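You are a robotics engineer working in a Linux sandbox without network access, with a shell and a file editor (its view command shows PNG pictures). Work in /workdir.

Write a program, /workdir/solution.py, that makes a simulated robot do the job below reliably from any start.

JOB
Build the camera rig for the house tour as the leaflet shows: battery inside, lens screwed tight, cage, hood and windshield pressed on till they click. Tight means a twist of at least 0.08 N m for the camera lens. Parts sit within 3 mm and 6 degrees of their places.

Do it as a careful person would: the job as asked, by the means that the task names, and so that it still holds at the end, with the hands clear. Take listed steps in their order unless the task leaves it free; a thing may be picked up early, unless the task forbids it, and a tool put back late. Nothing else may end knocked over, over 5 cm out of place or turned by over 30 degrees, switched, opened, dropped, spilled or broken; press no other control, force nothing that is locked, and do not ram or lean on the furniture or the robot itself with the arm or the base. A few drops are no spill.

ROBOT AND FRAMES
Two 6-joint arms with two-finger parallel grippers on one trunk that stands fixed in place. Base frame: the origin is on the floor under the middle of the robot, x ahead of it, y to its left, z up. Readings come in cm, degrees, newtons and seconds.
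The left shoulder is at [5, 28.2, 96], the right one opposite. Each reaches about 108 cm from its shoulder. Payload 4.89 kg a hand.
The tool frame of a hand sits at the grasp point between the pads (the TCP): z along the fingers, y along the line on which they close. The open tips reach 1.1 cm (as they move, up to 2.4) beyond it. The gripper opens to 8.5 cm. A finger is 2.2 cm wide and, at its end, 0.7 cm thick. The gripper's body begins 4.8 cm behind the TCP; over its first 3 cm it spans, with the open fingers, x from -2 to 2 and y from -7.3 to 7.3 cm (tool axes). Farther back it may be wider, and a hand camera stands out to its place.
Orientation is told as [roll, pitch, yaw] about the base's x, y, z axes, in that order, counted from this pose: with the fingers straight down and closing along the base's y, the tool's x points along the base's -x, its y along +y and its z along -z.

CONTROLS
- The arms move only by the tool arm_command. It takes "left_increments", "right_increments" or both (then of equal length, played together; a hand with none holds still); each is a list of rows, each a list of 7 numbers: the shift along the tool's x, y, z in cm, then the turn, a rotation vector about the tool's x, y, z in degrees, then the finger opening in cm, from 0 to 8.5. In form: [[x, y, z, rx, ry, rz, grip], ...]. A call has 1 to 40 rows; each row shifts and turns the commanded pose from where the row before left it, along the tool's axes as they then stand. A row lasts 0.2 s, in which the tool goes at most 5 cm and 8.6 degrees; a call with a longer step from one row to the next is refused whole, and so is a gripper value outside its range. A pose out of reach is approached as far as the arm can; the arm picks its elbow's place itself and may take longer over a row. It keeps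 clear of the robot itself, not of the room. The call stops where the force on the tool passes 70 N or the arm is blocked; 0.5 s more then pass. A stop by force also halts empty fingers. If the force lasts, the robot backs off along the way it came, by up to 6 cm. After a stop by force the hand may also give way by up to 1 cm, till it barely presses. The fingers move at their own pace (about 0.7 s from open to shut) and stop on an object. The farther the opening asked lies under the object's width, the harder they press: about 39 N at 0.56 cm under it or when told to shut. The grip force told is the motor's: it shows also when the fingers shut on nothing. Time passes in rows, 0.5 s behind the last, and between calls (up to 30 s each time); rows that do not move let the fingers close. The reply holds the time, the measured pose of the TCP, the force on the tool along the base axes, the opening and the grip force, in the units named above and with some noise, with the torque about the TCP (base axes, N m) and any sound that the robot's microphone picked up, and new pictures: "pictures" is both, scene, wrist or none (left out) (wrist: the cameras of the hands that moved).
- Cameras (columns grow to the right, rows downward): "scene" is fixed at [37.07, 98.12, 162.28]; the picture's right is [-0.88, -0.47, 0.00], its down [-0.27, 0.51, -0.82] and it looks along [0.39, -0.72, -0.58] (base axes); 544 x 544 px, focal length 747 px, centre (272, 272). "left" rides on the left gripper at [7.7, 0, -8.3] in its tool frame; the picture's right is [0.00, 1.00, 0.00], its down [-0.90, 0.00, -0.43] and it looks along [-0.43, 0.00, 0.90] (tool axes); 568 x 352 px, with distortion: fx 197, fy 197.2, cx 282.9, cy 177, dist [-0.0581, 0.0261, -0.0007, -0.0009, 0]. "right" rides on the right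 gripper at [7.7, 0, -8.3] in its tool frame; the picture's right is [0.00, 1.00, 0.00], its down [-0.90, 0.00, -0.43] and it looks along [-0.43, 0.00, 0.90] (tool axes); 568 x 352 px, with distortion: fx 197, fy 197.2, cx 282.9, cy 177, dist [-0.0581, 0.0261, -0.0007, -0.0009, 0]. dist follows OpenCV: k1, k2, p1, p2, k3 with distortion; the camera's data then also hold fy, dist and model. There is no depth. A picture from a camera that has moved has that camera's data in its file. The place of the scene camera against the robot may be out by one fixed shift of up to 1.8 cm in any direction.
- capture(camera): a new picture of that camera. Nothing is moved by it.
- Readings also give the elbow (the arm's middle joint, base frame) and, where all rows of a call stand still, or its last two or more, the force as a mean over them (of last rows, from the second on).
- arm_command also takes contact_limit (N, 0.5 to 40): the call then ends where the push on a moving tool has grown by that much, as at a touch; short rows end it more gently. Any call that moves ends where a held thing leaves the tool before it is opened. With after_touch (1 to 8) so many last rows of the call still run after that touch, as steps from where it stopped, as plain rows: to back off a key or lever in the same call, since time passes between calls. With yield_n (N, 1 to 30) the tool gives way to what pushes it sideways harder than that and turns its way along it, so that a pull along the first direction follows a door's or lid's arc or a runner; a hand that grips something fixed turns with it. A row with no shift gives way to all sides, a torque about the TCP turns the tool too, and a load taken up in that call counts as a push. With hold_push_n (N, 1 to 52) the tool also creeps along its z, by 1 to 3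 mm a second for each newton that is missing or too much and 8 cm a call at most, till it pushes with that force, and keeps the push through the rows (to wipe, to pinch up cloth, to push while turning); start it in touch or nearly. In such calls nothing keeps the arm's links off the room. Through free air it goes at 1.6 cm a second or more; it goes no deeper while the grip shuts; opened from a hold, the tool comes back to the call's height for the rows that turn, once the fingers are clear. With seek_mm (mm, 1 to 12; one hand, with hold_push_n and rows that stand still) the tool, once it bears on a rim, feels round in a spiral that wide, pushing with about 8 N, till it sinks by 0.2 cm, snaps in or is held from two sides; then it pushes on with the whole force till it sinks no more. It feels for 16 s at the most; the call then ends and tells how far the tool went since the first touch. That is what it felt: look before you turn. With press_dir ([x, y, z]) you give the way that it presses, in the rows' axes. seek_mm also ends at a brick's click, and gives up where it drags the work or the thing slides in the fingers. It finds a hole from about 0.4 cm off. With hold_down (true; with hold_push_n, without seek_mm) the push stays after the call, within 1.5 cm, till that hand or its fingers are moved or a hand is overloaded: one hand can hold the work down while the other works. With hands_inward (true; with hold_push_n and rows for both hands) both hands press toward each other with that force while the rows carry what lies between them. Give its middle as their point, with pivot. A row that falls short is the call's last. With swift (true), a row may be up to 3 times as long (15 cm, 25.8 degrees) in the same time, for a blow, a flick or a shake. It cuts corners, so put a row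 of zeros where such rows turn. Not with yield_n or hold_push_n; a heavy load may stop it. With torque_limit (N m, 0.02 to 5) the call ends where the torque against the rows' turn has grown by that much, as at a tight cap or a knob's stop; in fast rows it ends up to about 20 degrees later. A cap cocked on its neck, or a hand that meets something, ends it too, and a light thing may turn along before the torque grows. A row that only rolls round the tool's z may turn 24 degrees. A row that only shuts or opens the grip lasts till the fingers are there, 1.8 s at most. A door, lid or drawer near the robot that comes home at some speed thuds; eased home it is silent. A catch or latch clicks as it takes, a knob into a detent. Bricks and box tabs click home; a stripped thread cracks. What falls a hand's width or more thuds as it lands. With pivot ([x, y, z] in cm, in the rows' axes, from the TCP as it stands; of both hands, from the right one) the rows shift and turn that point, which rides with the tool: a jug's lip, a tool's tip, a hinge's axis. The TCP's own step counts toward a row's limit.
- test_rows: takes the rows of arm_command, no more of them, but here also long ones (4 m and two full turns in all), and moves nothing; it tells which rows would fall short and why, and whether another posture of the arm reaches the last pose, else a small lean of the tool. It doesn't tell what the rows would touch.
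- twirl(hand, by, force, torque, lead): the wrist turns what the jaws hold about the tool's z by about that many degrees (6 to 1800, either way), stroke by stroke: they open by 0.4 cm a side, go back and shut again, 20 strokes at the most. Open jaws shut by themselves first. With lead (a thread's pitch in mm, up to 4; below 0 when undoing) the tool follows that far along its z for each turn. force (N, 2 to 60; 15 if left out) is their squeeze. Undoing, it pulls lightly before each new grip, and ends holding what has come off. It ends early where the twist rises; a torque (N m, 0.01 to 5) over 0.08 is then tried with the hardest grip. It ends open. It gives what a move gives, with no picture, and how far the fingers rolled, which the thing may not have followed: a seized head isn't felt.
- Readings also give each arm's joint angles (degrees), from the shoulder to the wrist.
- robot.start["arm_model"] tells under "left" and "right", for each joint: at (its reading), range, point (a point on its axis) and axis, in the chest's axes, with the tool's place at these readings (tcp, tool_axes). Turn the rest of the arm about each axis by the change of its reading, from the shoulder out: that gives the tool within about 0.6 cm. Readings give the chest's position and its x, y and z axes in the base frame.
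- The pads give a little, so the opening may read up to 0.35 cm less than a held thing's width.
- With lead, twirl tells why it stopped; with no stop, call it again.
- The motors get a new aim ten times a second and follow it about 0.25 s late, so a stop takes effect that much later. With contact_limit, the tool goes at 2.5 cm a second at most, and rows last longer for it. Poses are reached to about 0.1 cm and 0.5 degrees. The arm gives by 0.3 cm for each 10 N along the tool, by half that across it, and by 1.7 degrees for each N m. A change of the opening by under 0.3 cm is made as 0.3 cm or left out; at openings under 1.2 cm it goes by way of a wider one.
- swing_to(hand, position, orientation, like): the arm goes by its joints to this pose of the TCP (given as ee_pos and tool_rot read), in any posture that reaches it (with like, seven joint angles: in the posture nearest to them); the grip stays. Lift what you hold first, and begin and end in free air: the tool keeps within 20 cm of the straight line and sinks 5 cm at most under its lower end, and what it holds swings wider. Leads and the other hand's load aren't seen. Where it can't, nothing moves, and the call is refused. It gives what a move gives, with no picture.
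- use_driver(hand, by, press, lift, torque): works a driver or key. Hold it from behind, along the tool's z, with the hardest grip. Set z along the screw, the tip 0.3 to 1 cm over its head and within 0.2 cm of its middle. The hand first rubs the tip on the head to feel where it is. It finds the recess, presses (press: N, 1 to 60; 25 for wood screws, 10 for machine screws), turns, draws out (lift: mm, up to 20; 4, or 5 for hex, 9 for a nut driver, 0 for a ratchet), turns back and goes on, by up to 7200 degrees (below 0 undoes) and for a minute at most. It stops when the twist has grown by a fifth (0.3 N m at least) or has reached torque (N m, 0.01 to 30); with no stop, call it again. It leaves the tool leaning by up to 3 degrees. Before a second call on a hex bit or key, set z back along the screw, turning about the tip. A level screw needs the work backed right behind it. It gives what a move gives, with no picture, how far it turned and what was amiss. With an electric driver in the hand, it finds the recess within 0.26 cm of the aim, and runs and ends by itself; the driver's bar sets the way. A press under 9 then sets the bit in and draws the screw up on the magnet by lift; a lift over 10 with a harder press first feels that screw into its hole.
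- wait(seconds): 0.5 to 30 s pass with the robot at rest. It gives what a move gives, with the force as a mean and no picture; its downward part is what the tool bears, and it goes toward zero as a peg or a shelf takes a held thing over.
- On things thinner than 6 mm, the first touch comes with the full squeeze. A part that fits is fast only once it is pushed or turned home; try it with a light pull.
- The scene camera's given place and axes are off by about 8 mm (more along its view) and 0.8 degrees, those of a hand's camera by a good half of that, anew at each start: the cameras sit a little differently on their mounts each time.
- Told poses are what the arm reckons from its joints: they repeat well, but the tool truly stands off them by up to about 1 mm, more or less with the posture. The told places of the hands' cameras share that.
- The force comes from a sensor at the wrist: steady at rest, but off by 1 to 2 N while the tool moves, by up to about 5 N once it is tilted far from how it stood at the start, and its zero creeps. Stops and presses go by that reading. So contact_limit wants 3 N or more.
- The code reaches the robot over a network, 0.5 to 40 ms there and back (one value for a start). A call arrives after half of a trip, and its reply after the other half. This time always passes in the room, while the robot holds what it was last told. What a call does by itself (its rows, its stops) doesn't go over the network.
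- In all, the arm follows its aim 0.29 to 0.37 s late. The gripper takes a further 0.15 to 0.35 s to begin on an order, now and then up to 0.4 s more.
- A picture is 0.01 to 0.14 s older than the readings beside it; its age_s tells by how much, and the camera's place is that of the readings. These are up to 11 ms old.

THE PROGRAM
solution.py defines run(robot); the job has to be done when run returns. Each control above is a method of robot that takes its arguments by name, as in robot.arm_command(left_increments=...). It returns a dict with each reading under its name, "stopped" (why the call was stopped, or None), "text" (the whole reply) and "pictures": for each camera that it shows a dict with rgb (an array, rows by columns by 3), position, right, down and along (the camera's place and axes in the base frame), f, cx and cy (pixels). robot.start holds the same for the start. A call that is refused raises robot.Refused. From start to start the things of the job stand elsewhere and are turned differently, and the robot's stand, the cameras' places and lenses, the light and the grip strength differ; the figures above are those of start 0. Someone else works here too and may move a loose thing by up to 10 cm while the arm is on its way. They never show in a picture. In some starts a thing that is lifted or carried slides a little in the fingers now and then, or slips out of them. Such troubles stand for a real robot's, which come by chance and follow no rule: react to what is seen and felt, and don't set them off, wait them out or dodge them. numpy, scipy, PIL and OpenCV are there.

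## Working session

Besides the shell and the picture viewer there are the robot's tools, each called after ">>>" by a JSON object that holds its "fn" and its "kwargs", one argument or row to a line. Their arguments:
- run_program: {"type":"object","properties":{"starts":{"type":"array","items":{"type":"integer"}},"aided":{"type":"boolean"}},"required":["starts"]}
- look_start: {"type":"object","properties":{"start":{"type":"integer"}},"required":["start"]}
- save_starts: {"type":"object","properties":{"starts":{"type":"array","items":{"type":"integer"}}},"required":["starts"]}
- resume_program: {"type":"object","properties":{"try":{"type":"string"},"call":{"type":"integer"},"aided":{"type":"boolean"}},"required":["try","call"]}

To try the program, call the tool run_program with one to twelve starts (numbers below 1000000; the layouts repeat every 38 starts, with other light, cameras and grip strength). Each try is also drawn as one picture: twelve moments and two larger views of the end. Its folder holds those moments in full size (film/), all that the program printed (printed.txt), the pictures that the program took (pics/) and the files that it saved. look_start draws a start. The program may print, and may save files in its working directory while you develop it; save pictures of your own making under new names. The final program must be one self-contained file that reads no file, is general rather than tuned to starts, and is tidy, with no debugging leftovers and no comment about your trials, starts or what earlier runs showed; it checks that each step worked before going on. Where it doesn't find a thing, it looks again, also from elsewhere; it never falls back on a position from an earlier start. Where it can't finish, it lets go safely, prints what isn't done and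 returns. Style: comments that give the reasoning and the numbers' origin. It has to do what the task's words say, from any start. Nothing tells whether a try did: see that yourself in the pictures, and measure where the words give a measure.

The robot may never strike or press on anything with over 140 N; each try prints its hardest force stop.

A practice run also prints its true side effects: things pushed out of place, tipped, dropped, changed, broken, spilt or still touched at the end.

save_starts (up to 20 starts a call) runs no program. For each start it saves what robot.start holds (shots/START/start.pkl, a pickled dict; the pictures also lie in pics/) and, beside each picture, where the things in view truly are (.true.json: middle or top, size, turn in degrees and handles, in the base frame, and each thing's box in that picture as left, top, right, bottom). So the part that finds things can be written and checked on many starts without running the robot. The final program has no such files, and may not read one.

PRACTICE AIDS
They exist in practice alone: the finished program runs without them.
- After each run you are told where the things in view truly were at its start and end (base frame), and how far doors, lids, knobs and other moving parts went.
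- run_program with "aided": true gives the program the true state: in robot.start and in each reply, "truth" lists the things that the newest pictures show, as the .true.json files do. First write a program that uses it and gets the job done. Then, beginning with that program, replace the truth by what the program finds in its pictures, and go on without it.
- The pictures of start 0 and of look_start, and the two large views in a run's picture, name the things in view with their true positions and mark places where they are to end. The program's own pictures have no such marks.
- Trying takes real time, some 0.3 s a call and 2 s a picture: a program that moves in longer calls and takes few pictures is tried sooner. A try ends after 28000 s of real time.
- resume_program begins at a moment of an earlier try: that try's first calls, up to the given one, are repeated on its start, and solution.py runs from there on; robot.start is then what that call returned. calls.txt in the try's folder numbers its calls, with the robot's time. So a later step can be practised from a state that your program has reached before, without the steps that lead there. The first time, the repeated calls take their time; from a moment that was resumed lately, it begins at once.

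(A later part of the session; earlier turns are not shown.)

View /workdir/tmp/scenes0.png

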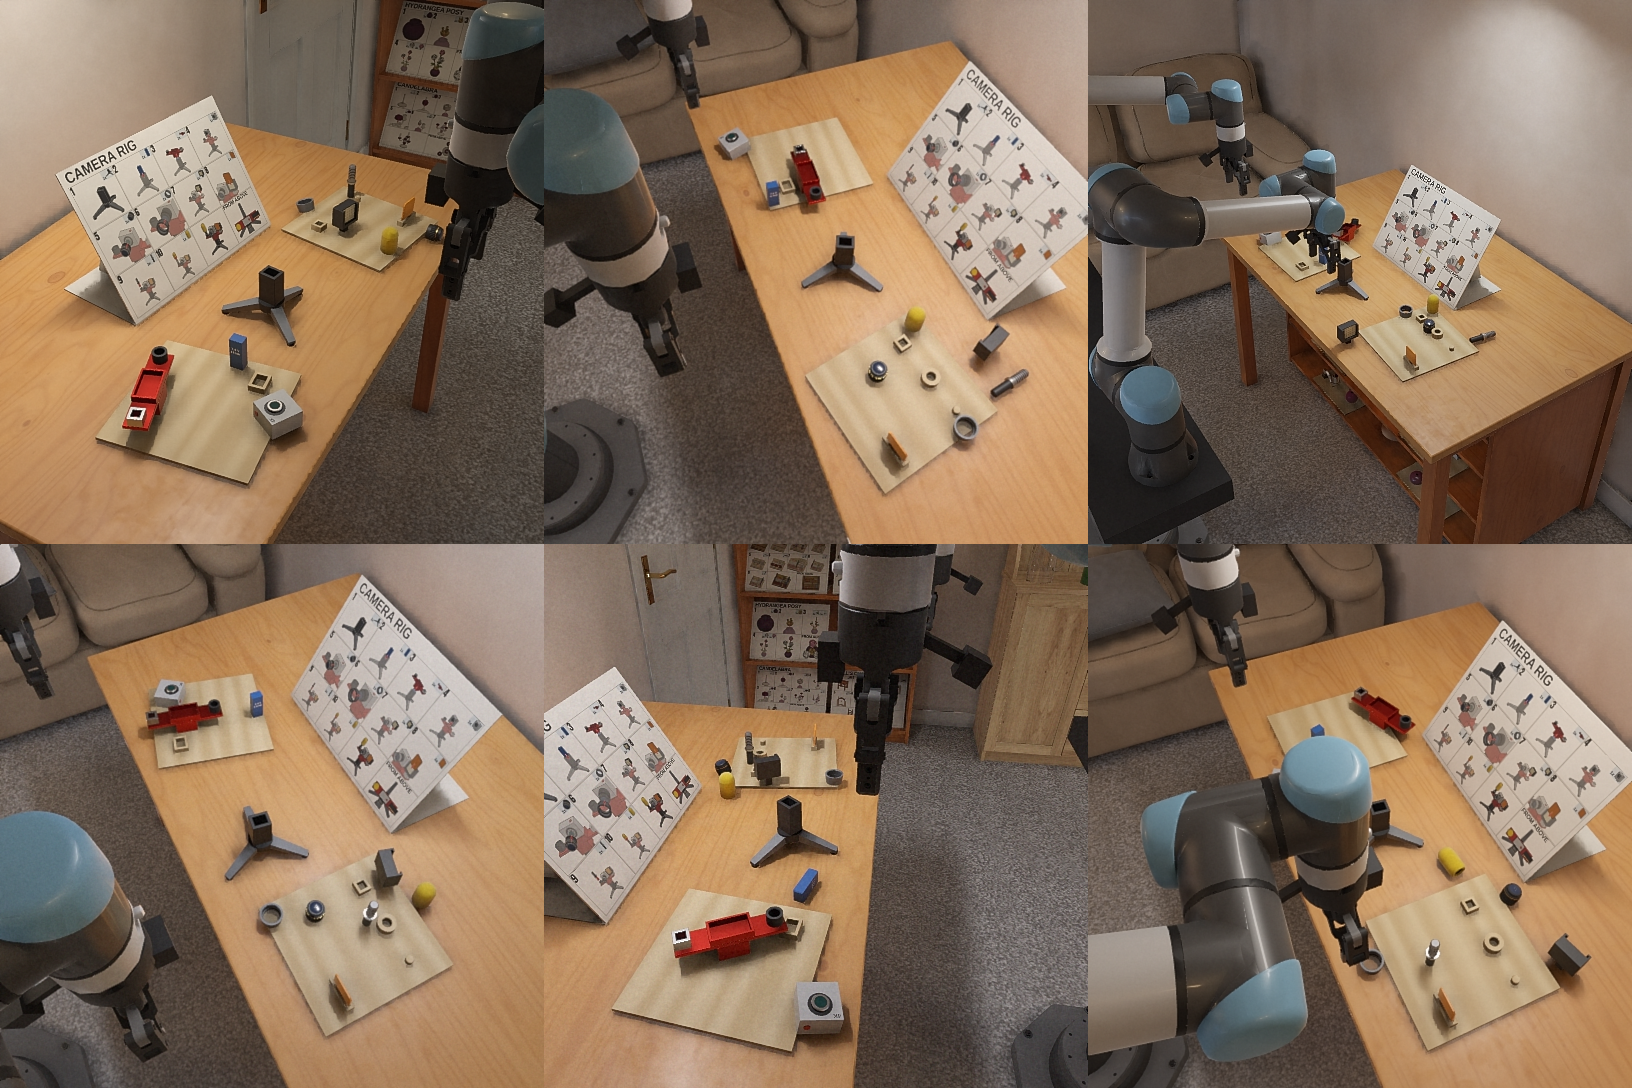

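```bash
cd /workdir; cat > tmp/truth.py <<'E'
import json
def things(i):
    t=[]
    for c in ['scene','left','right']:
        for x in json.load(open(f'/workdir/shots/{i}/pics/000_{c}.true.json'))['things']:
            if not any(y['name']==x['name'] and y['centre']==x['centre'] for y in t): t.append(x)
    return t
E
python3 -c "
import sys; sys.path.insert(0,'tmp')
from truth import things
import collections
D=collections.defaultdict(list)
for i in range(38):
    for x in things(i): D[x['name']].append((i,x))
for n,l in D.items():
    print('##',n,len(l),set(tuple(x['size']) for i,x in l))
    if n=='parts board':
        import numpy as np
        for h in (2.0,2.4):
            a=np.array([x['centre']+[x['yaw']] for i,x in l if x['size'][2]==h]); print(a.min(0),a.max(0))
        continue
    print(' | '.join('%d: %.0f,%.0f,%.1f y%d t%d'%(i,*x['centre'],x['yaw'],x['tilt']) for i,x in l))
"
```

```text
## tripod grip 38 {(16.6, 14.6, 10.0)}
0: 87,2,79.0 y171 t0 | 1: 84,-1,79.0 y-24 t0 | 2: 80,-4,79.0 y-165 t0 | 3: 80,10,79.0 y-9 t0 | 4: 82,4,79.0 y-37 t0 | 5: 78,-5,79.0 y-6 t0 | 6: 74,11,79.0 y73 t0 | 7: 79,3,79.0 y130 t0 | 8: 84,3,79.0 y-86 t0 | 9: 81,-4,79.0 y175 t0 | 10: 73,-2,79.0 y-168 t0 | 11: 73,-2,79.0 y51 t0 | 12: 78,3,79.0 y79 t0 | 13: 84,9,79.0 y-67 t0 | 14: 75,0,79.0 y152 t0 | 15: 79,1,79.0 y-13 t0 | 16: 83,4,79.0 y-95 t0 | 17: 80,5,79.0 y23 t0 | 18: 68,4,79.0 y140 t0 | 19: 71,1,79.0 y-180 t0 | 20: 74,-1,79.0 y4 t0 | 21: 79,9,79.0 y-21 t0 | 22: 81,-0,79.0 y-109 t0 | 23: 87,-3,79.0 y-85 t0 | 24: 86,-0,79.0 y-117 t0 | 25: 77,5,79.0 y-173 t0 | 26: 87,6,79.0 y-35 t0 | 27: 77,5,79.0 y74 t0 | 28: 75,-0,79.0 y133 t0 | 29: 80,15,79.0 y-96 t0 | 30: 80,7,79.0 y-113 t0 | 31: 79,6,79.0 y-175 t0 | 32: 78,1,79.0 y172 t0 | 33: 73,-0,79.0 y-103 t0 | 34: 81,9,79.0 y38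 t0 | 35: 77,8,79.0 y-21 t0 | 36: 72,-3,79.0 y104 t0 | 37: 73,7,79.0 y-45 t0
## battery pack 38 {(2.4, 1.8, 6.2)}
0: 85,20,77.9 y-178 t0 | 1: 76,19,77.9 y176 t0 | 2: 80,13,77.9 y111 t0 | 3: 94,39,77.9 y-5 t0 | 4: 76,14,75.2 y-100 t90 | 5: 76,19,77.9 y15 t0 | 6: 69,26,77.9 y142 t0 | 7: 92,29,77.9 y-148 t0 | 8: 72,26,77.9 y149 t0 | 9: 80,19,77.9 y49 t0 | 10: 94,20,77.9 y63 t0 | 11: 67,26,75.2 y-135 t90 | 12: 99,44,77.9 y2 t0 | 13: 92,20,75.2 y-30 t90 | 14: 97,32,74.9 y71 t90 | 15: 96,39,77.9 y-67 t0 | 16: 69,47,74.9 y11 t90 | 17: 70,39,77.9 y166 t0 | 18: 93,20,77.9 y31 t0 | 19: 74,30,77.9 y176 t0 | 20: 66,23,77.1 y16 t0 | 21: 67,30,77.1 y34 t0 | 22: 75,30,77.9 y-108 t0 | 23: 101,26,77.1 y-91 t0 | 24: 97,25,77.9 y-95 t0 | 25: 93,37,77.9 y-103 t0 | 26: 78,34,77.9 y-30 t0 | 27: 66,33,77.1 y69 t0 | 28: 73,36,77.9 y-89 t0 | 29: 96,31,77.1 y-102 t0 | 30: 79,32,77.9 y-172 t0 | 31: 82,17,75.2 y-23 t90 | 32: 82,20,77.9 y-75 t0 | 33: 68,26,77.9 y-140 t0 | 34: 71,43,77.9 y67 t0 | 35: 66,32,77.1 y-59 t0 | 36: 73,24,77.9 y-83 t0 | 37: 74,31,77.9 y47 t0
## video camera 38 {(5.6, 5.6, 3.7)}
0: 74,27,76.6 y-30 t0 | 1: 72,39,76.3 y13 t8 | 2: 72,34,76.5 y92 t14 | 3: 78,52,76.6 y-127 t0 | 4: 70,38,76.4 y15 t9 | 5: 65,11,76.3 y56 t7 | 6: 78,35,76.6 y164 t0 | 7: 80,19,76.6 y-74 t0 | 8: 70,36,76.6 y-16 t0 | 9: 86,24,76.6 y106 t0 | 10: 72,29,76.6 y-48 t0 | 11: 71,19,76.4 y47 t9 | 12: 71,33,75.8 y2 t0 | 13: 68,49,76.3 y-139 t7 | 14: 71,36,76.6 y172 t0 | 15: 74,38,76.6 y-168 t0 | 16: 70,35,76.6 y89 t0 | 17: 93,33,76.4 y2 t11 | 18: 68,26,76.2 y8 t8 | 19: 66,19,76.4 y-70 t14 | 20: 88,22,76.6 y80 t0 | 21: 72,37,76.6 y46 t0 | 22: 74,37,76.6 y-108 t0 | 23: 93,28,76.6 y15 t0 | 24: 71,19,76.4 y111 t8 | 25: 75,40,76.6 y59 t0 | 26: 92,50,76.4 y-164 t9 | 27: 97,29,76.3 y180 t9 | 28: 67,36,76.3 y118 t8 | 29: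 70,48,76.6 y16 t0 | 30: 83,49,76.4 y92 t12 | 31: 94,27,76.3 y96 t10 | 32: 66,36,75.8 y-14 t0 | 33: 76,44,76.3 y93 t10 | 34: 72,25,75.8 y1 t0 | 35: 88,46,76.6 y-121 t0 | 36: 67,18,76.2 y-179 t8 | 37: 66,40,76.6 y126 t0
## video light 38 {(5.4, 2.9, 6.4)}
0: 87,-28,78.0 y-104 t0 | 1: 101,-29,77.2 y-160 t0 | 2: 66,-24,77.2 y2 t0 | 3: 97,-9,78.0 y73 t0 | 4: 90,-18,78.0 y29 t0 | 5: 96,-44,77.2 y105 t0 | 6: 96,-32,77.2 y125 t0 | 7: 94,-27,78.0 y104 t0 | 8: 73,-30,78.0 y138 t0 | 9: 78,-22,78.0 y33 t0 | 10: 92,-21,78.0 y109 t0 | 11: 99,-38,78.0 y11 t0 | 12: 94,-12,78.0 y59 t0 | 13: 91,-23,78.0 y-175 t0 | 14: 96,-27,77.2 y75 t0 | 15: 86,-16,78.0 y-54 t0 | 16: 81,-23,78.0 y127 t0 | 17: 87,-15,78.0 y-10 t0 | 18: 70,-5,76.7 y13 t90 | 19: 66,-28,77.2 y-64 t0 | 20: 90,-21,78.0 y129 t0 | 21: 67,-30,77.2 y-120 t0 | 22: 67,-38,78.0 y-135 t0 | 23: 90,-19,78.0 y-89 t0 | 24: 85,-24,78.0 y164 t0 | 25: 67,-38,77.2 y-43 t0 | 26: 87,-18,78.0 y-170 t0 | 27: 64,-19,75.4 y99 t90 | 28: 98,-21,75.4 y-43 t90 | 29: 67,-21,78.0 y-114 t0 | 30: 101,-18,77.2 y9 t0 | 31: 96,-27,75.4 y-13 t90 | 32: 67,-43,77.2 y-95 t0 | 33: 91,-16,78.0 y-123 t0 | 34: 86,-33,78.0 y107 t0 | 35: 84,-10,78.0 y-126 t0 | 36: 83,-21,78.0 y-15 t0 | 37: 92,-19,78.0 y-155 t0
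## light filter 38 {(4.6, 0.3, 5.3)}
0: 76,-38,77.4 y-100 t3 | 1: 77,-40,77.4 y-78 t3 | 2: 75,-42,77.4 y-94 t3 | 3: 79,-23,77.4 y-90 t3 | 4: 82,-37,77.4 y-82 t3 | 5: 74,-43,77.4 y-90 t3 | 6: 74,-28,77.4 y-90 t3 | 7: 76,-34,77.4 y-90 t3 | 8: 76,-39,77.4 y-88 t3 | 9: 71,-40,77.4 y-89 t3 | 10: 74,-38,77.4 y-90 t3 | 11: 81,-43,77.4 y-91 t3 | 12: 77,-29,77.4 y-91 t3 | 13: 74,-31,77.4 y-80 t3 | 14: 74,-33,77.4 y-90 t3 | 15: 79,-33,77.4 y-90 t3 | 16: 74,-33,77.4 y-90 t3 | 17: 72,-32,77.4 y-93 t3 | 18: 72,-32,77.4 y-89 t3 | 19: 74,-33,77.4 y-89 t3 | 20: 70,-31,77.4 y-99 t3 | 21: 76,-27,77.4 y-91 t3 | 22: 72,-34,77.4 y-94 t3 | 23: 79,-38,77.4 y-91 t3 | 24: 79,-38,77.4 y-90 t3 | 25: 74,-33,77.4 y-90 t3 | 26: 78,-27,77.4 y-100 t3 | 27: 75,-35,77.4 y-89 t3 | 28: 71,-37,77.4 y-96 t3 | 29: 74,-27,77.4 y-71 t3 | 30: 77,-28,77.4 y-85 t3 | 31: 74,-33,77.4 y-90 t3 | 32: 74,-38,77.4 y-90 t3 | 33: 76,-35,77.4 y-86 t3 | 34: 72,-30,77.4 y-94 t3 | 35: 74,-28,77.4 y-90 t3 | 36: 75,-37,77.4 y-86 t3 | 37: 74,-34,77.4 y-95 t3
## microphone 38 {(2.2, 2.2, 8.1)}
0: 91,-42,78.8 y-21 t0 | 1: 102,-36,75.1 y100 t90 | 2: 98,-44,75.1 y82 t90 | 3: 89,-14,78.8 y-38 t0 | 4: 96,-26,78.8 y-172 t0 | 5: 76,-35,78.8 y-66 t0 | 6: 89,-24,78.8 y-143 t0 | 7: 67,-21,78.0 y-6 t0 | 8: 88,-42,78.8 y-18 t0 | 9: 66,-28,78.8 y114 t0 | 10: 91,-40,78.8 y-173 t0 | 11: 88,-26,78.8 y-110 t0 | 12: 85,-34,78.8 y-162 t0 | 13: 70,-23,78.8 y135 t0 | 14: 91,-26,78.8 y-54 t0 | 15: 101,-24,78.0 y-6 t0 | 16: 82,-12,78.0 y106 t0 | 17: 83,-38,78.0 y-5 t0 | 18: 95,-29,78.0 y-76 t0 | 19: 86,-15,78.8 y-89 t0 | 20: 74,-18,78.8 y49 t0 | 21: 94,-27,78.8 y173 t0 | 22: 95,-12,75.1 y175 t90 | 23: 95,-28,78.8 y-60 t0 | 24: 101,-18,78.0 y-89 t0 | 25: 73,-12,78.0 y69 t0 | 26: 104,-17,78.0 y-180 t0 | 27: 92,-30,78.8 y-22 t0 | 28: 88,-38,78.8 y165 t0 |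 29: 87,-25,78.8 y41 t0 | 30: 90,-38,75.1 y-178 t90 | 31: 81,-42,75.1 y-5 t90 | 32: 78,-47,75.1 y-2 t90 | 33: 66,-20,78.0 y-179 t0 | 34: 96,-25,78.0 y-89 t0 | 35: 84,-31,78.8 y-19 t0 | 36: 66,-33,78.0 y153 t0 | 37: 98,-39,75.1 y90 t90
## camera cage 38 {(16.4, 4.0, 5.2)}
0: 93,34,77.4 y111 t0 | 1: 85,21,77.4 y85 t0 | 2: 95,22,77.1 y-147 t14 | 3: 78,43,77.4 y167 t0 | 4: 85,29,77.4 y27 t0 | 5: 93,21,77.4 y113 t0 | 6: 90,38,77.4 y58 t0 | 7: 78,47,76.0 y-156 t90 | 8: 90,34,77.4 y173 t0 | 9: 85,39,77.4 y-107 t0 | 10: 87,33,77.4 y-127 t0 | 11: 96,17,77.4 y58 t0 | 12: 86,33,77.4 y67 t0 | 13: 90,45,77.4 y110 t0 | 14: 77,21,77.4 y156 t0 | 15: 94,28,77.4 y41 t0 | 16: 85,25,77.4 y-10 t0 | 17: 79,17,76.0 y7 t90 | 18: 96,35,77.4 y55 t0 | 19: 84,23,77.4 y-52 t0 | 20: 92,40,77.4 y-154 t0 | 21: 90,39,77.4 y150 t0 | 22: 67,20,76.6 y-109 t0 | 23: 71,18,77.1 y70 t19 | 24: 77,34,77.4 y-164 t0 | 25: 83,26,77.4 y-144 t0 | 26: 91,25,77.4 y152 t0 | 27: 91,44,77.4 y6 t0 | 28: 88,25,77.4 y-60 t0 | 29: 84,49,77.4 y78 t0 | 30: 94,27,77.4 y178 t0 | 31: 88,40,77.4 y152 t0 | 32: 90,37,77.4 y94 t0 | 33: 90,36,77.4 y128 t0 | 34: 92,48,77.4 y-40 t0 | 35: 83,30,77.4 y-117 t0 | 36: 89,31,77.4 y113 t0 | 37: 91,42,77.1 y-127 t10
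## camera lens 38 {(3.3, 3.3, 3.0)}
0: 69,-35,75.7 y88 t90 | 1: 80,-26,76.3 y-14 t0 | 2: 88,-33,76.3 y-169 t0 | 3: 82,-9,76.3 y-151 t0 | 4: 101,-21,75.9 y0 t17 | 5: 95,-30,75.9 y-38 t17 | 6: 69,-8,76.0 y2 t21 | 7: 87,-31,76.3 y163 t0 | 8: 66,-24,75.5 y74 t0 | 9: 90,-44,76.0 y178 t21 | 10: 66,-24,75.5 y-2 t0 | 11: 78,-29,76.3 y75 t0 | 12: 95,-19,76.3 y-169 t0 | 13: 89,-10,76.3 y-138 t0 | 14: 66,-17,75.5 y29 t0 | 15: 71,-16,75.5 y93 t0 | 16: 66,-13,75.5 y86 t0 | 17: 90,-35,76.3 y-58 t0 | 18: 66,-38,75.9 y-38 t18 | 19: 71,-35,76.3 y-79 t0 | 20: 77,-14,76.3 y5 t0 | 21: 92,-18,76.3 y171 t0 | 22: 66,-25,76.0 y174 t22 | 23: 80,-19,76.3 y-114 t0 | 24: 86,-18,76.1 y-115 t26 | 25: 66,-29,75.5 y-66 t0 | 26: 80,-18,76.3 y117 t0 | 27: 82,-20,76.3 y-147 t0 | 28: 69,-19,76.3 y-69 t0 | 29: 68,-28,76.1 y-167 t27 | 30: 71,-24,76.3 y24 t0 | 31: 65,-14,75.5 y9 t0 | 32: 95,-36,75.5 y-57 t0 | 33: 82,-16,76.3 y121 t0 | 34: 70,-12,76.3 y84 t0 | 35: 67,-17,75.9 y-36 t18 | 36: 76,-23,76.3 y-174 t0 | 37: 67,-37,75.9 y177 t19
## lens hood 38 {(4.1, 3.9, 2.0)}
0: 98,-32,75.5 y140 t19 | 1: 90,-41,75.8 y-167 t0 | 2: 86,-23,75.8 y-21 t0 | 3: 75,-6,75.8 y-175 t0 | 4: 75,-21,75.8 y-80 t0 | 5: 66,-31,75.0 y-57 t0 | 6: 66,-30,75.0 y8 t0 | 7: 82,-39,75.7 y102 t26 | 8: 90,-36,75.8 y164 t0 | 9: 87,-21,75.8 y7 t0 | 10: 79,-27,75.8 y-18 t0 | 11: 72,-44,75.0 y-5 t0 | 12: 84,-17,75.8 y63 t0 | 13: 69,-32,75.8 y92 t0 | 14: 77,-20,75.8 y116 t0 | 15: 97,-30,75.8 y119 t0 | 16: 92,-18,75.8 y148 t0 | 17: 71,-22,75.8 y-169 t0 | 18: 89,-31,75.8 y10 t0 | 19: 93,-13,75.6 y-126 t20 | 20: 66,-18,75.5 y-7 t16 | 21: 66,-9,75.0 y79 t0 | 22: 86,-17,75.8 y-124 t0 | 23: 84,-43,75.5 y87 t18 | 24: 71,-20,75.0 y132 t0 | 25: 82,-12,75.5 y-80 t17 | 26: 75,-11,75.6 y-75 t23 | 27: 66,-28,75.0 y13 t0 | 28: 66,-42,75.5 y-52 t17 | 29: 87,-3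,75.5 y-5 t19 | 30: 94,-32,75.5 y76 t19 | 31: 80,-18,75.8 y39 t0 | 32: 66,-20,75.0 y-83 t0 | 33: 70,-38,75.5 y116 t17 | 34: 76,-20,75.8 y-176 t0 | 35: 66,-25,75.0 y-151 t0 | 36: 66,-43,75.0 y66 t0 | 37: 72,-26,75.8 y6 t0
## foam windshield 38 {(3.4, 3.4, 5.7)}
0: 76,-25,77.6 y-68 t0 | 1: 91,-20,77.6 y-165 t0 | 2: 94,-26,77.6 y-66 t0 | 3: 101,-15,76.9 y-180 t0 | 4: 98,-13,76.9 y93 t0 | 5: 88,-19,75.7 y10 t89 | 6: 66,-19,76.9 y-115 t0 | 7: 67,-13,76.9 y-168 t0 | 8: 94,-20,77.6 y37 t0 | 9: 95,-25,76.9 y172 t0 | 10: 92,-29,77.6 y45 t0 | 11: 95,-52,75.7 y1 t90 | 12: 101,-29,76.9 y78 t0 | 13: 68,-8,75.7 y-178 t89 | 14: 84,-30,77.6 y-161 t0 | 15: 101,-38,76.9 y95 t0 | 16: 64,-24,75.7 y90 t90 | 17: 96,-22,76.9 y7 t0 | 18: 96,-19,76.9 y-82 t0 | 19: 67,-9,75.7 y-165 t89 | 20: 95,-18,76.9 y-91 t0 | 21: 95,-34,76.9 y127 t0 | 22: 80,-11,75.7 y6 t89 | 23: 71,-39,76.9 y126 t0 | 24: 73,-47,75.7 y161 t89 | 25: 69,-19,77.6 y-102 t0 | 26: 97,-26,77.6 y-4 t0 | 27: 94,-22,77.6 y122 t0 | 28: 96,-26,75.7 y90 t89 | 29: 70,-9,77.6 y-15 t0 | 30: 81,-9,77.6 y-9 t0 | 31: 92,-35,77.6 y11 t0 | 32: 66,-27,76.9 y163 t0 | 33: 72,-21,77.6 y145 t0 | 34: 96,-20,75.7 y-91 t89 | 35: 98,-24,75.7 y88 t89 | 36: 65,-25,75.7 y100 t89 | 37: 84,-32,77.6 y-6 t0
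## parts board 62 {(24.0, 25.0, 2.0), (24.0, 25.0, 2.4)}
[  78.1   21.3   75.  -111. ] [ 87.8  43.7  75.  -78. ]
[  78.   -35.7   75.2 -100. ] [ 88.2 -17.2  75.2 -71. ]
```

```bash
cd /workdir; cat > solution.py <<'E'
import numpy as np
from scipy.spatial.transform import Rotation as Rot
import pickle
R0=np.diag([-1.,1.,-1.])
def rpy(R): return Rot.from_matrix(R@R0.T).as_euler('xyz',degrees=True)
def look(cam, target, up=(0,0,1)):
    # tool pose so that the camera is at cam and looks at target, upright
    al=np.array(target,float)-cam; al/=np.linalg.norm(al)
    dn=np.array(up,float)-al*(al@up); dn/=np.linalg.norm(dn)
    rt=np.cross(dn,al)
    C=np.array([[0,1,0],[-0.9026,0,-0.4304],[-0.4304,0,0.9026]]).T
    R=np.stack([rt,dn,al],1)@C.T
    return np.array(cam)-R@np.array([7.7,0,-8.3]), R
def run(robot):
    print(robot.start['truth'])
    print([m for m in dir(robot) if not m.startswith('_')])
    for cam,t in [((80,2,112),(110,2,86)),((88,2,106),(110,2,86))]:
        p,R=look(np.array(cam,float),t)
        print(p,rpy(R))
        r=robot.swing_to(hand='right',position=p.tolist(),orientation=rpy(R).tolist())
        print(r['text'])
        r=robot.capture(camera='right')
        print(r['text'], r.keys())
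E
```

```text
(no output)
```

>>> {"fn": "run_program", "kwargs": {
  "starts": [0],
  "aided": true
}}

```text
start 0: the program crashed; ended at 3 s after 3 calls; force stops 0; side effects: none; picture: runs/003_start0/film.png
truly, at the start (base frame, cm): tripod grip middle [86.8, 2.1, 79.0], turned 171.0 degrees; battery pack middle [85.2, 19.5, 77.9], turned -178.0 degrees; video camera middle [73.5, 27.3, 76.6], turned -30.0 degrees; video light middle [86.6, -27.7, 78.0], turned -104.0 degrees; light filter middle [76.2, -37.8, 77.4], turned -100.0 degrees; microphone middle [91.3, -41.8, 78.8], turned -21.0 degrees; camera cage middle [93.0, 33.6, 77.4], turned 111.0 degrees; camera lens middle [68.9, -34.7, 75.7], turned 88.0 degrees; lens hood middle [98.2, -32.3, 75.5], turned 140.0 degrees; foam windshield middle [75.5, -24.9, 77.6], turned -68.0 degrees; parts board middle [84.6, -31.7, 75.2], turned -100.0 degrees
truly, at the end (base frame, cm): tripod grip middle [86.8, 2.1, 79.0], turned 171.0 degrees; battery pack middle [85.2, 19.5, 77.9], turned -178.0 degrees; video camera middle [73.5, 27.3, 76.6], turned -30.0 degrees; video light middle [86.6, -27.7, 78.0], turned -104.0 degrees; light filter middle [76.2, -37.8, 77.4], turned -100.0 degrees; microphone middle [91.3, -41.8, 78.8], turned -21.0 degrees; camera cage middle [93.0, 33.6, 77.4], turned 111.0 degrees; camera lens middle [68.9, -34.7, 75.7], turned 88.0 degrees; lens hood middle [98.2, -32.3, 75.5], turned 140.0 degrees; foam windshield middle [75.5, -24.9, 77.6], turned -68.0 degrees; leaflet middle [114.2, -3.5, 87.3], turned -97.0 degrees; parts board middle [85.7, 29.8, 75.0], turned -82.0 degrees
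e': 'light filter', 'centre': [76.2, -37.8, 77.4], 'size': [4.6, 0.3, 5.3], 'yaw': -100.0, 'tilt': 3, 'foot_top_z': [74.8, 80.1]}, {'name': 'microphone', 'centre': [91.3, -41.8, 78.8], 'size': [2.2, 2.2, 8.1], 'yaw': -21.0, 'tilt': 0, 'foot_top_z': [74.8, 82.9]}, {'name': 'camera cage', 'centre': [93.0, 33.6, 77.4], 'size': [16.4, 4.0, 5.2], 'yaw': 111.0, 'tilt': 0, 'foot_top_z': [74.8, 80.0]}, {'name': 'camera lens', 'centre': [68.9, -34.7, 75.7], 'size': [3.3, 3.3, 3.0], 'yaw': 88.0, 'tilt': 90, 'foot_top_z': [73.9, 77.4]}, {'name': 'lens hood', 'centre': [98.2, -32.3, 75.5], 'size': [4.1, 3.9, 2.0], 'yaw': 140.0, 'tilt': 19, 'foot_top_z': [73.7, 77.4]}, {'name': 'foam windshield', 'centre': [75.5, -24.9, 77.6], 'size': [3.4, 3.4, 5.7], 'yaw': -68.0, 'tilt': 0, 'foot_top_z': [74.8, 80.5]}, {'name': 'parts board', 'centre': [84.6, -31.7, 75.2], 'size': [24.0, 25.0, 2.4], 'yaw': -100.0, 'tilt': 0, 'foot_top_z': [74.0, 76.4]}]
['Refused', 'start']
[ 90.37787817   2.         107.47553429] [-5.78096295e-15 -2.35917253e+01 -1.44958078e-15]
t: 2.6
left_ee_pos: [49.97, 25.27, 110.35]
left_tool_rot: [0.0, -0.1, 0.0]
left_contact_force: [0.1, -0.3, 0.2]
left_ft_torque: [0.03, 0.03, 0.02]
left_width: 8.52
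left_gripper_force: 0.1
left_joint angles: [4.2, -5.3, 0.0, 100.9, 95.6, 90.0, 4.3]
left_elbow: [2.0, 41.58, 138.33]
right_ee_pos: [90.16, 1.9, 107.43]
right_tool_rot: [0.0, -23.9, 0.1]
right_contact_force: [0.0, -1.8, 0.3]
right_ft_torque: [0.26, -0.04, 0.12]
right_width: 8.52
right_gripper_force: 0.1
right_joint angles: [21.6, 66.9, 0.0, 3.6, 92.9, 98.5, 19.8]
right_elbow: [42.11, -26.88, 112.59]
chest position: [-0.0, -0.03, 96.0]
chest axes: [[1.0, 0.0001, 0.0001], [-0.0001, 1.0, 0.0001], [-0.0001, -0.0001, 1.0]]
taken dict_keys(['stopped', 'text', 'taken', 'truth', 'pictures'])
[ 98.26762775   2.         101.23062208] [  0.         -22.23241948   0.        ]
Traceback (most recent call last):
  File "solution.py", line 20, in run
    r=robot.swing_to(hand='right',position=p.tolist(),orientation=rpy(R).tolist())
Refused: it found no way there; nothing moved
```

```bash
cd /workdir; ls -R runs/003_start0; cat runs/003_start0/calls.txt; python3 -c "
import cv2,glob
for f in glob.glob('runs/003_start0/pics/*right.png'):
    im=cv2.imread(f); print(f); cv2.imwrite('tmp/a.png',cv2.resize(im,None,fx=3,fy=3,interpolation=cv2.INTER_CUBIC))
"
```

```text
runs/003_start0:
calls.txt
film
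film.png
pics
printed.txt
solution.py

runs/003_start0/film:
00_0s.png
01_0s.png
02_0s.png
03_0s.png
04_0s.png
05_0s.png
06_3s.png
07_3s.png
08_3s.png
09_3s.png
10_3s.png
11_3s.png

runs/003_start0/pics:
000_left.json
000_left.png
000_right.json
000_right.png
000_scene.json
000_scene.png
002_right.json
002_right.png
1 2.6 s swing_to
2 2.6 s capture
runs/003_start0/pics/000_right.png
runs/003_start0/pics/002_right.png
```

View /workdir/runs/003_start0/film.png

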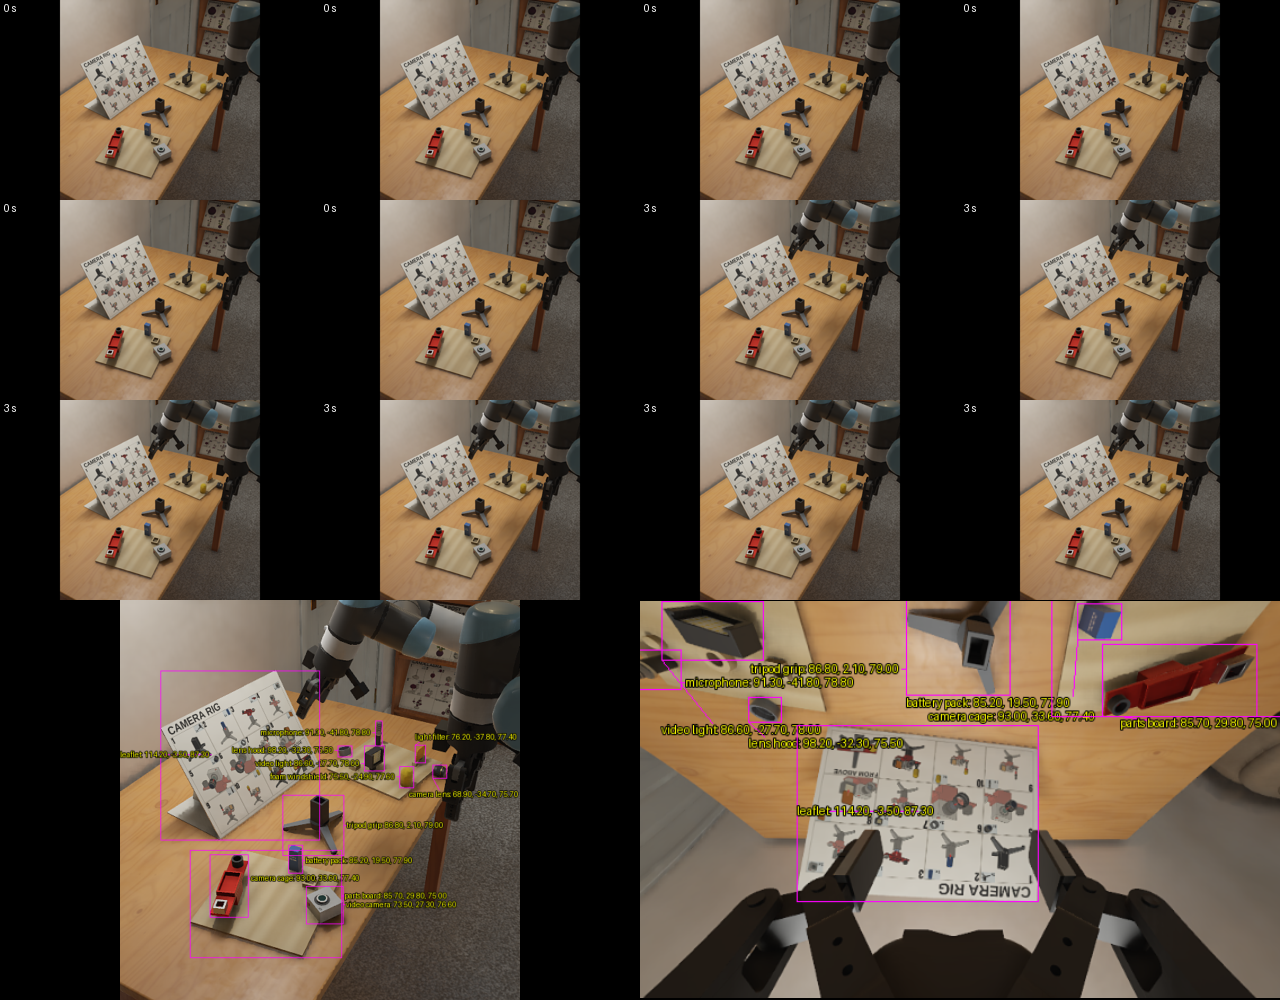

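```bash
cd /workdir; cat runs/003_start0/printed.txt | head -c 600; echo; cat > tmp/kin.py <<'E'
import numpy as np
from scipy.spatial.transform import Rotation as Rot
R0=np.diag([-1.,1.,-1.])
def rpy(R): return Rot.from_matrix(R@R0.T).as_euler('xyz',degrees=True)
def from_rpy(a): return Rot.from_euler('xyz',a,degrees=True).as_matrix()@R0
J=[0,1,3,4,5,6]
class Kin:
    def __init__(s,start,hand):
        m=start['arm_model'][hand]
        s.at=np.array(m['at'])[J]; s.rng=np.array(m['range'])[J]
        c=np.array(start['chest position'])
        s.pt=np.array(m['point'])[J]+c; s.ax=np.array(m['axis'])[J]; s.ax/=np.linalg.norm(s.ax,axis=1)[:,None]
        s.tcp=np.array(m['tcp'])+c; s.R=np.array(m['tool_axes']).T
    def fk(s,q):
        R=np.eye(3); t=np.zeros(3); P=[];A=[]
        for i in range(6):
            P.append(R@s.pt[i]+t); A.append(R@s.ax[i])
            Ri=Rot.from_rotvec(s.ax[i]*np.radians(q[i]-s.at[i])).as_matrix()
            t=R@(s.pt[i]-Ri@s.pt[i])+t; R=R@Ri
        return R@s.tcp+t,R@s.R,np.array(P),np.array(A)
    def ik(s,p,R,q0):
        q=np.array(q0,float)
        for it in range(80):
            pc,Rc,P,A=s.fk(q)
            e=np.r_[(p-pc)/30,Rot.from_matrix(R@Rc.T).as_rotvec()]
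            if np.abs(e).max()<1e-4: return q
            Jm=np.vstack([np.cross(A,pc-P).T/30,A.T])
            d=np.linalg.solve(Jm.T@Jm+1e-4*np.eye(6),Jm.T@e)
            d*=min(1,0.3/np.abs(d).max())
            q=np.clip(q+np.degrees(d),s.rng[:,0],s.rng[:,1])
        return None
CAM=np.array([[0,1,0],[-0.9026,0,-0.4304],[-0.4304,0,0.9026]]).T
def look(cam, target, down=(0,0,-1)):
    al=np.array(target,float)-cam; al/=np.linalg.norm(al)
    dn=np.array(down,float)-al*(al@down); dn/=np.linalg.norm(dn)
    rt=np.cross(dn,al)
    R=np.stack([rt,dn,al],1)@CAM.T
    return np.array(cam)-R@np.array([7.7,0,-8.3]), R
E
python3 - <<'E'
import sys; sys.path.insert(0,'/workdir/tmp')
from kin import *
import pickle, cv2
s=pickle.load(open('/workdir/shots/0/start.pkl','rb'))
k=Kin(s,'right')
print(k.fk(np.array([21.6, 66.9,  3.6, 92.9, 98.5, 19.8]))[:2])
im=cv2.imread('/workdir/runs/003_start0/pics/002_right.png')
cv2.imwrite('/workdir/tmp/a.png',cv2.resize(im[100:290,130:370][::-1,::-1],None,fx=5,fy=5,interpolation=cv2.INTER_CUBIC))
E
```

```text
[{'name': 'tripod grip', 'centre': [86.8, 2.1, 79.0], 'size': [16.6, 14.6, 10.0], 'yaw': 171.0, 'tilt': 0, 'foot_top_z': [74.0, 84.0]}, {'name': 'battery pack', 'centre': [85.2, 19.5, 77.9], 'size': [2.4, 1.8, 6.2], 'yaw': -178.0, 'tilt': 0, 'foot_top_z': [74.8, 81.0]}, {'name': 'video camera', 'centre': [73.5, 27.3, 76.6], 'size': [5.6, 5.6, 3.7], 'yaw': -30.0, 'tilt': 0, 'foot_top_z': [74.8, 78.5]}, {'name': 'video light', 'centre': [86.6, -27.7, 78.0], 'size': [5.4, 2.9, 6.4], 'yaw': -104.0, 'tilt': 0, 'foot_top_z': [74.8, 81.2]}, {'name': 'light filter', 'centre': [76.2, -37.8, 77.4], 'siz
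(array([ 90.1861737 ,   1.86450839, 107.44157359]), array([[-9.14376098e-01, -2.09967082e-03,  4.04860519e-01],
       [-1.72762767e-03,  9.99997703e-01,  1.28444120e-03],
       [-4.04862269e-01,  4.75038347e-04, -9.14377625e-01]]))
```

View /workdir/tmp/a.png

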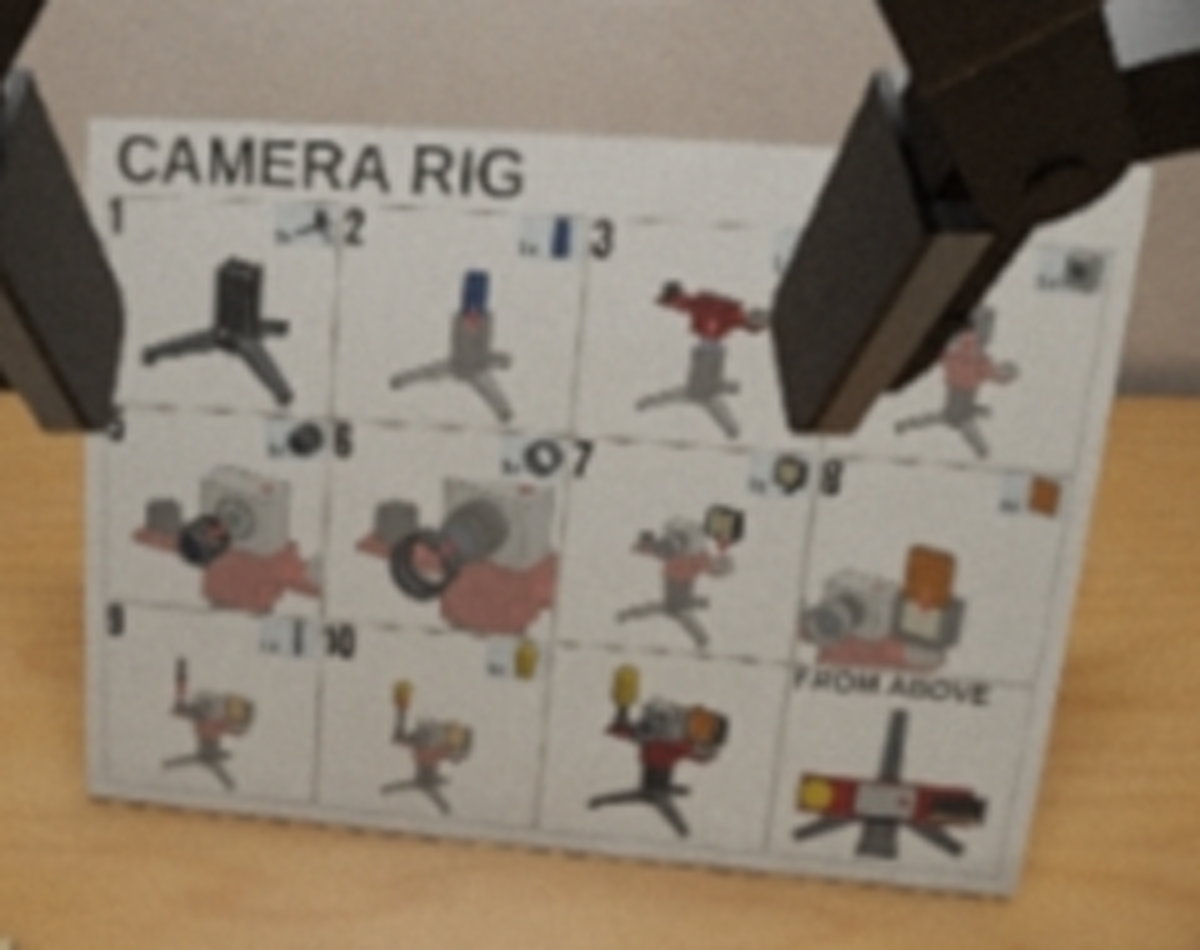

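```bash
cd /workdir; cat > tmp/explore1.py <<'E'
import pickle
def run(robot):
    K={h:Kin(robot.start,h) for h in ('left','right')}
    p,R=look(np.array([72.,0,112]),(110,0,86),down=(0,0,1))
    r=robot.swing_to(hand='right',position=p.tolist(),orientation=rpy(R).tolist())
    r=robot.capture(camera='right')
    L=[t for t in r['truth'] if t['name']=='leaflet'][0]; print(L)
    import os; print(os.getcwd(), os.listdir('.'))
E
cat tmp/kin.py tmp/explore1.py > solution.py
```

```text
(no output)
```

>>> {"fn": "run_program", "kwargs": {
  "starts": [20,18],
  "aided": true
}}

```text
start 20: the program ran to its end; ended at 2 s after 2 calls; force stops 0; side effects: none; picture: runs/004_start20/film.png
truly, at the start (base frame, cm): tripod grip middle [73.6, -1.4, 79.0], turned 4.0 degrees; battery pack middle [66.5, 22.9, 77.1], turned 16.0 degrees; video camera middle [88.2, 22.5, 76.6], turned 80.0 degrees; video light middle [90.2, -21.1, 78.0], turned 129.0 degrees; light filter middle [70.1, -31.3, 77.4], turned -99.0 degrees; microphone middle [74.5, -18.2, 78.8], turned 49.0 degrees; camera cage middle [92.1, 40.5, 77.4], turned -154.0 degrees; camera lens middle [77.0, -13.5, 76.3], turned 5.0 degrees; lens hood middle [65.6, -17.5, 75.5], turned -7.0 degrees; foam windshield middle [95.1, -18.3, 76.9], turned -91.0 degrees; parts board middle [82.7, 31.9, 75.0], turned -90.0 degrees; parts board middle [78.3, -25.0, 75.2], turned -99.0 degrees
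truly, at the end (base frame, cm): tripod grip middle [73.6, -1.4, 79.0], turned 4.0 degrees; battery pack middle [66.5, 22.9, 77.1], turned 16.0 degrees; video camera middle [88.2, 22.5, 76.6], turned 80.0 degrees; video light middle [90.2, -21.1, 78.0], turned 129.0 degrees; light filter middle [70.1, -31.3, 77.4], turned -99.0 degrees; microphone middle [74.5, -18.2, 78.8], turned 49.0 degrees; camera cage middle [92.1, 40.5, 77.4], turned -154.0 degrees; camera lens middle [77.0, -13.5, 76.3], turned 5.0 degrees; lens hood middle [65.6, -17.5, 75.5], turned -7.0 degrees; foam windshield middle [95.1, -18.3, 76.9], turned -91.0 degrees; parts board middle [82.7, 31.9, 75.0], turned -90.0 degrees; leaflet middle [109.9, 4.1, 87.3], turned -94.0 degrees; parts board middle [78.3, -25.0, 75.2], turned -99.0 degrees
{'name': 'leaflet', 'centre': [109.9, 4.1, 87.3], 'size': [42.0, 19.3, 26.5], 'yaw': -94.0, 'tilt': 0, 'foot_top_z': [74.0, 100.5]}
/workdir/runs/004_start20 ['.link', 'solution.py', 'printed.txt', 'pics']

start 18: the program ran to its end; ended at 2 s after 2 calls; force stops 0; side effects: none; picture: runs/004_start18/film.png
truly, at the start (base frame, cm): tripod grip middle [67.7, 4.1, 79.0], turned 140.0 degrees; battery pack middle [92.9, 19.8, 77.9], turned 31.0 degrees; video camera middle [67.5, 26.2, 76.2], turned 8.0 degrees; video light middle [70.5, -4.9, 76.7], turned 13.0 degrees; light filter middle [71.9, -32.4, 77.4], turned -89.0 degrees; microphone middle [94.9, -28.9, 78.0], turned -76.0 degrees; camera cage middle [95.7, 34.6, 77.4], turned 55.0 degrees; camera lens middle [66.5, -37.6, 75.9], turned -38.0 degrees; lens hood middle [88.9, -31.3, 75.8], turned 10.0 degrees; foam windshield middle [95.7, -18.8, 76.9], turned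 -82.0 degrees; parts board middle [78.8, -24.7, 75.2], turned -89.0 degrees; parts board middle [83.3, 30.6, 75.0], turned -90.0 degrees
truly, at the end (base frame, cm): tripod grip middle [67.7, 4.1, 79.0], turned 140.0 degrees; battery pack middle [92.9, 19.8, 77.9], turned 31.0 degrees; video camera middle [67.5, 26.2, 76.2], turned 8.0 degrees; video light middle [70.5, -4.9, 76.7], turned 13.0 degrees; light filter middle [71.9, -32.4, 77.4], turned -89.0 degrees; microphone middle [94.9, -28.9, 78.0], turned -76.0 degrees; camera cage middle [95.7, 34.6, 77.4], turned 55.0 degrees; camera lens middle [66.5, -37.6, 75.9], turned -38.0 degrees; lens hood middle [88.9, -31.3, 75.8], turned 10.0 degrees; foam windshield middle [95.7, -18.8, 76.9], turned -82.0 degrees; leaflet middle [109.7, 0.5, 87.3], turned -89.0 degrees; parts board middle [83.3, 30.6, 75.0], turned -90.0 degrees; parts board middle [78.8, -24.7, 75.2], turned -89.0 degrees
{'name': 'leaflet', 'centre': [109.7, 0.5, 87.3], 'size': [42.0, 19.3, 26.5], 'yaw': -89.0, 'tilt': 0, 'foot_top_z': [74.0, 100.5]}
/workdir/runs/004_start18 ['.link', 'solution.py', 'printed.txt', 'pics']
```

```bash
cd /workdir; cat > tmp/mot.py <<'E'
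import numpy as np
from kin import *
class Arm:
    def __init__(s,robot,hand):
        s.robot=robot; s.hand=hand; s.kin=Kin(robot.start,hand) if 'arm_model' in robot.start else None; s.take(robot.start); s.grip=min(8.5,s.width)
    def take(s,r):
        h=s.hand; s.r=r
        s.p=np.array(r[h+'_ee_pos']); s.R=from_rpy(r[h+'_tool_rot']); s.q=np.array(r[h+'_joint angles'])[J]
        s.width=r[h+'_width']; s.F=np.array(r[h+'_contact_force']); s.T=np.array(r[h+'_ft_torque'])
        return r
    def rows(s,p,R,v=4.0,w=8.0,grip=None,p0=None,R0=None):
        p0=s.p if p0 is None else p0; R0=s.R if R0 is None else R0
        rv=Rot.from_matrix(R0.T@R).as_rotvec()
        n=max(1,int(np.ceil(np.linalg.norm(p-p0)/v)),int(np.ceil(np.degrees(np.linalg.norm(rv))/w)))
        g=s.grip if grip is None else grip
        out=[]
        for i in range(n):
            Ri=R0@Rot.from_rotvec(rv*i/n).as_matrix()
            out.append([*(Ri.T@(p-p0)/n).tolist(),*np.degrees(rv/n).tolist(),g])
        return out
    def cmd(s,rows,**kw):
        s.grip=rows[-1][6]
        return s.take(s.robot.arm_command(**{s.hand+'_increments':rows},**kw))
    def move(s,p,R=None,v=4.0,w=8.0,grip=None,**kw):
        R=s.R if R is None else R
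        rows=s.rows(np.array(p,float),R,v,w,grip)
        for i in range(0,len(rows),40):
            r=s.cmd(rows[i:i+40],**kw)
            if r['stopped']: break
        return r
    def still(s,n=2,grip=None,**kw):
        return s.cmd([[0,0,0,0,0,0,s.grip if grip is None else grip]]*n,**kw)
    def reach(s,p,R):
        q=s.q; rv=Rot.from_matrix(s.R.T@R).as_rotvec()
        for t in np.linspace(0,1,8)[1:]:
            q=s.kin.ik(s.p+(p-s.p)*t,s.R@Rot.from_rotvec(rv*t).as_matrix(),q)
            if q is None: return None
        return q
    def shot(s):
        r=s.robot.capture(camera=s.hand); return r
E
cat > solution.py <<'E'
import sys; sys.path.insert(0,'/workdir/tmp')
from mot import *
def run(robot):
    A={h:Arm(robot,h) for h in ('left','right')}
    c=np.array([109.7,0.5,87.3]); up=np.array([19.3,0,26.5]); up/=np.linalg.norm(up); n=np.array([-up[2],0,up[0]])
    for h,ys in (('left',(15,5)),('right',(-5,-15))):
        a=A[h]; p0,R0_=a.p.copy(),a.R.copy()
        for u in (8,-2,-11):
            for y in ys:
                t=c+up*u+np.array([0,y,0])
                d=n if u>-5 else (n+0.25*up)/np.hypot(1,.25)
                p,R=look(t+d*14.5,t+up*1.5,down=(0,0,1))
                q=a.reach(p,R); print(h,u,y,p.round(1),rpy(R).round(),q)
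                if q is None: continue
                r=a.move(p,R); r=a.still(2,pictures='wrist')
                print(r['stopped'],(a.p-p).round(2),(rpy(a.R)-rpy(R)).round(2),r['pictures'].keys())
                if h not in r['pictures']: a.shot()
        a.move(a.p+[-10,0,12]); a.move(p0,R0_)
E
```

```text
(no output)
```

>>> {"fn": "run_program", "kwargs": {
  "starts": [18]
}}

```text
start 18: the program ran to its end; ended at 7 s after 4 calls; force stops 0; side effects: none; picture: runs/005_start18/film.png
truly, at the start (base frame, cm): tripod grip middle [67.7, 4.1, 79.0], turned 140.0 degrees; battery pack middle [92.9, 19.8, 77.9], turned 31.0 degrees; video camera middle [67.5, 26.2, 76.2], turned 8.0 degrees; video light middle [70.5, -4.9, 76.7], turned 13.0 degrees; light filter middle [71.9, -32.4, 77.4], turned -89.0 degrees; microphone middle [94.9, -28.9, 78.0], turned -76.0 degrees; camera cage middle [95.7, 34.6, 77.4], turned 55.0 degrees; camera lens middle [66.5, -37.6, 75.9], turned -38.0 degrees; lens hood middle [88.9, -31.3, 75.8], turned 10.0 degrees; foam windshield middle [95.7, -18.8, 76.9], turned -82.0 degrees; parts board middle [78.8, -24.7, 75.2], turned -89.0 degrees; parts board middle [83.3, 30.6, 75.0], turned -90.0 degrees
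truly, at the end (base frame, cm): tripod grip middle [67.7, 4.1, 79.0], turned 140.0 degrees; battery pack middle [92.9, 19.8, 77.9], turned 31.0 degrees; video camera middle [67.5, 26.2, 76.2], turned 8.0 degrees; video light middle [70.5, -4.9, 76.7], turned 13.0 degrees; light filter middle [71.9, -32.4, 77.4], turned -89.0 degrees; microphone middle [94.9, -28.9, 78.0], turned -76.0 degrees; camera cage middle [95.7, 34.6, 77.4], turned 55.0 degrees; camera lens middle [66.5, -37.6, 75.9], turned -38.0 degrees; lens hood middle [88.9, -31.3, 75.8], turned 10.0 degrees; foam windshield middle [95.7, -18.8, 76.9], turned -82.0 degrees; parts board middle [78.8, -24.7, 75.2], turned -89.0 degrees; parts board middle [83.3, 30.6, 75.0], turned -90.0 degrees
left 8 15 [113.7  15.5  99.8] [  0. -34.   0.] None
left 8 5 [113.7   5.5  99.8] [  0. -34.   0.] None
left -2 15 [107.8  15.5  91.7] [  0. -34.   0.] None
left -2 5 [107.8   5.5  91.7] [  0. -34.   0.] None
left -11 15 [104.   15.5  84.4] [ -0. -20.  -0.] None
left -11 5 [104.    5.5  84.4] [ -0. -20.  -0.] None
right 8 -5 [113.7  -4.5  99.8] [  0. -34.   0.] None
right 8 -15 [113.7 -14.5  99.8] [  0. -34.   0.] None
right -2 -5 [107.8  -4.5  91.7] [  0. -34.   0.] None
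right -2 -15 [107.8 -14.5  91.7] [  0. -34.   0.] None
right -11 -5 [104.   -4.5  84.4] [ -0. -20.  -0.] None
right -11 -15 [104.  -14.5  84.4] [ -0. -20.  -0.] None
```

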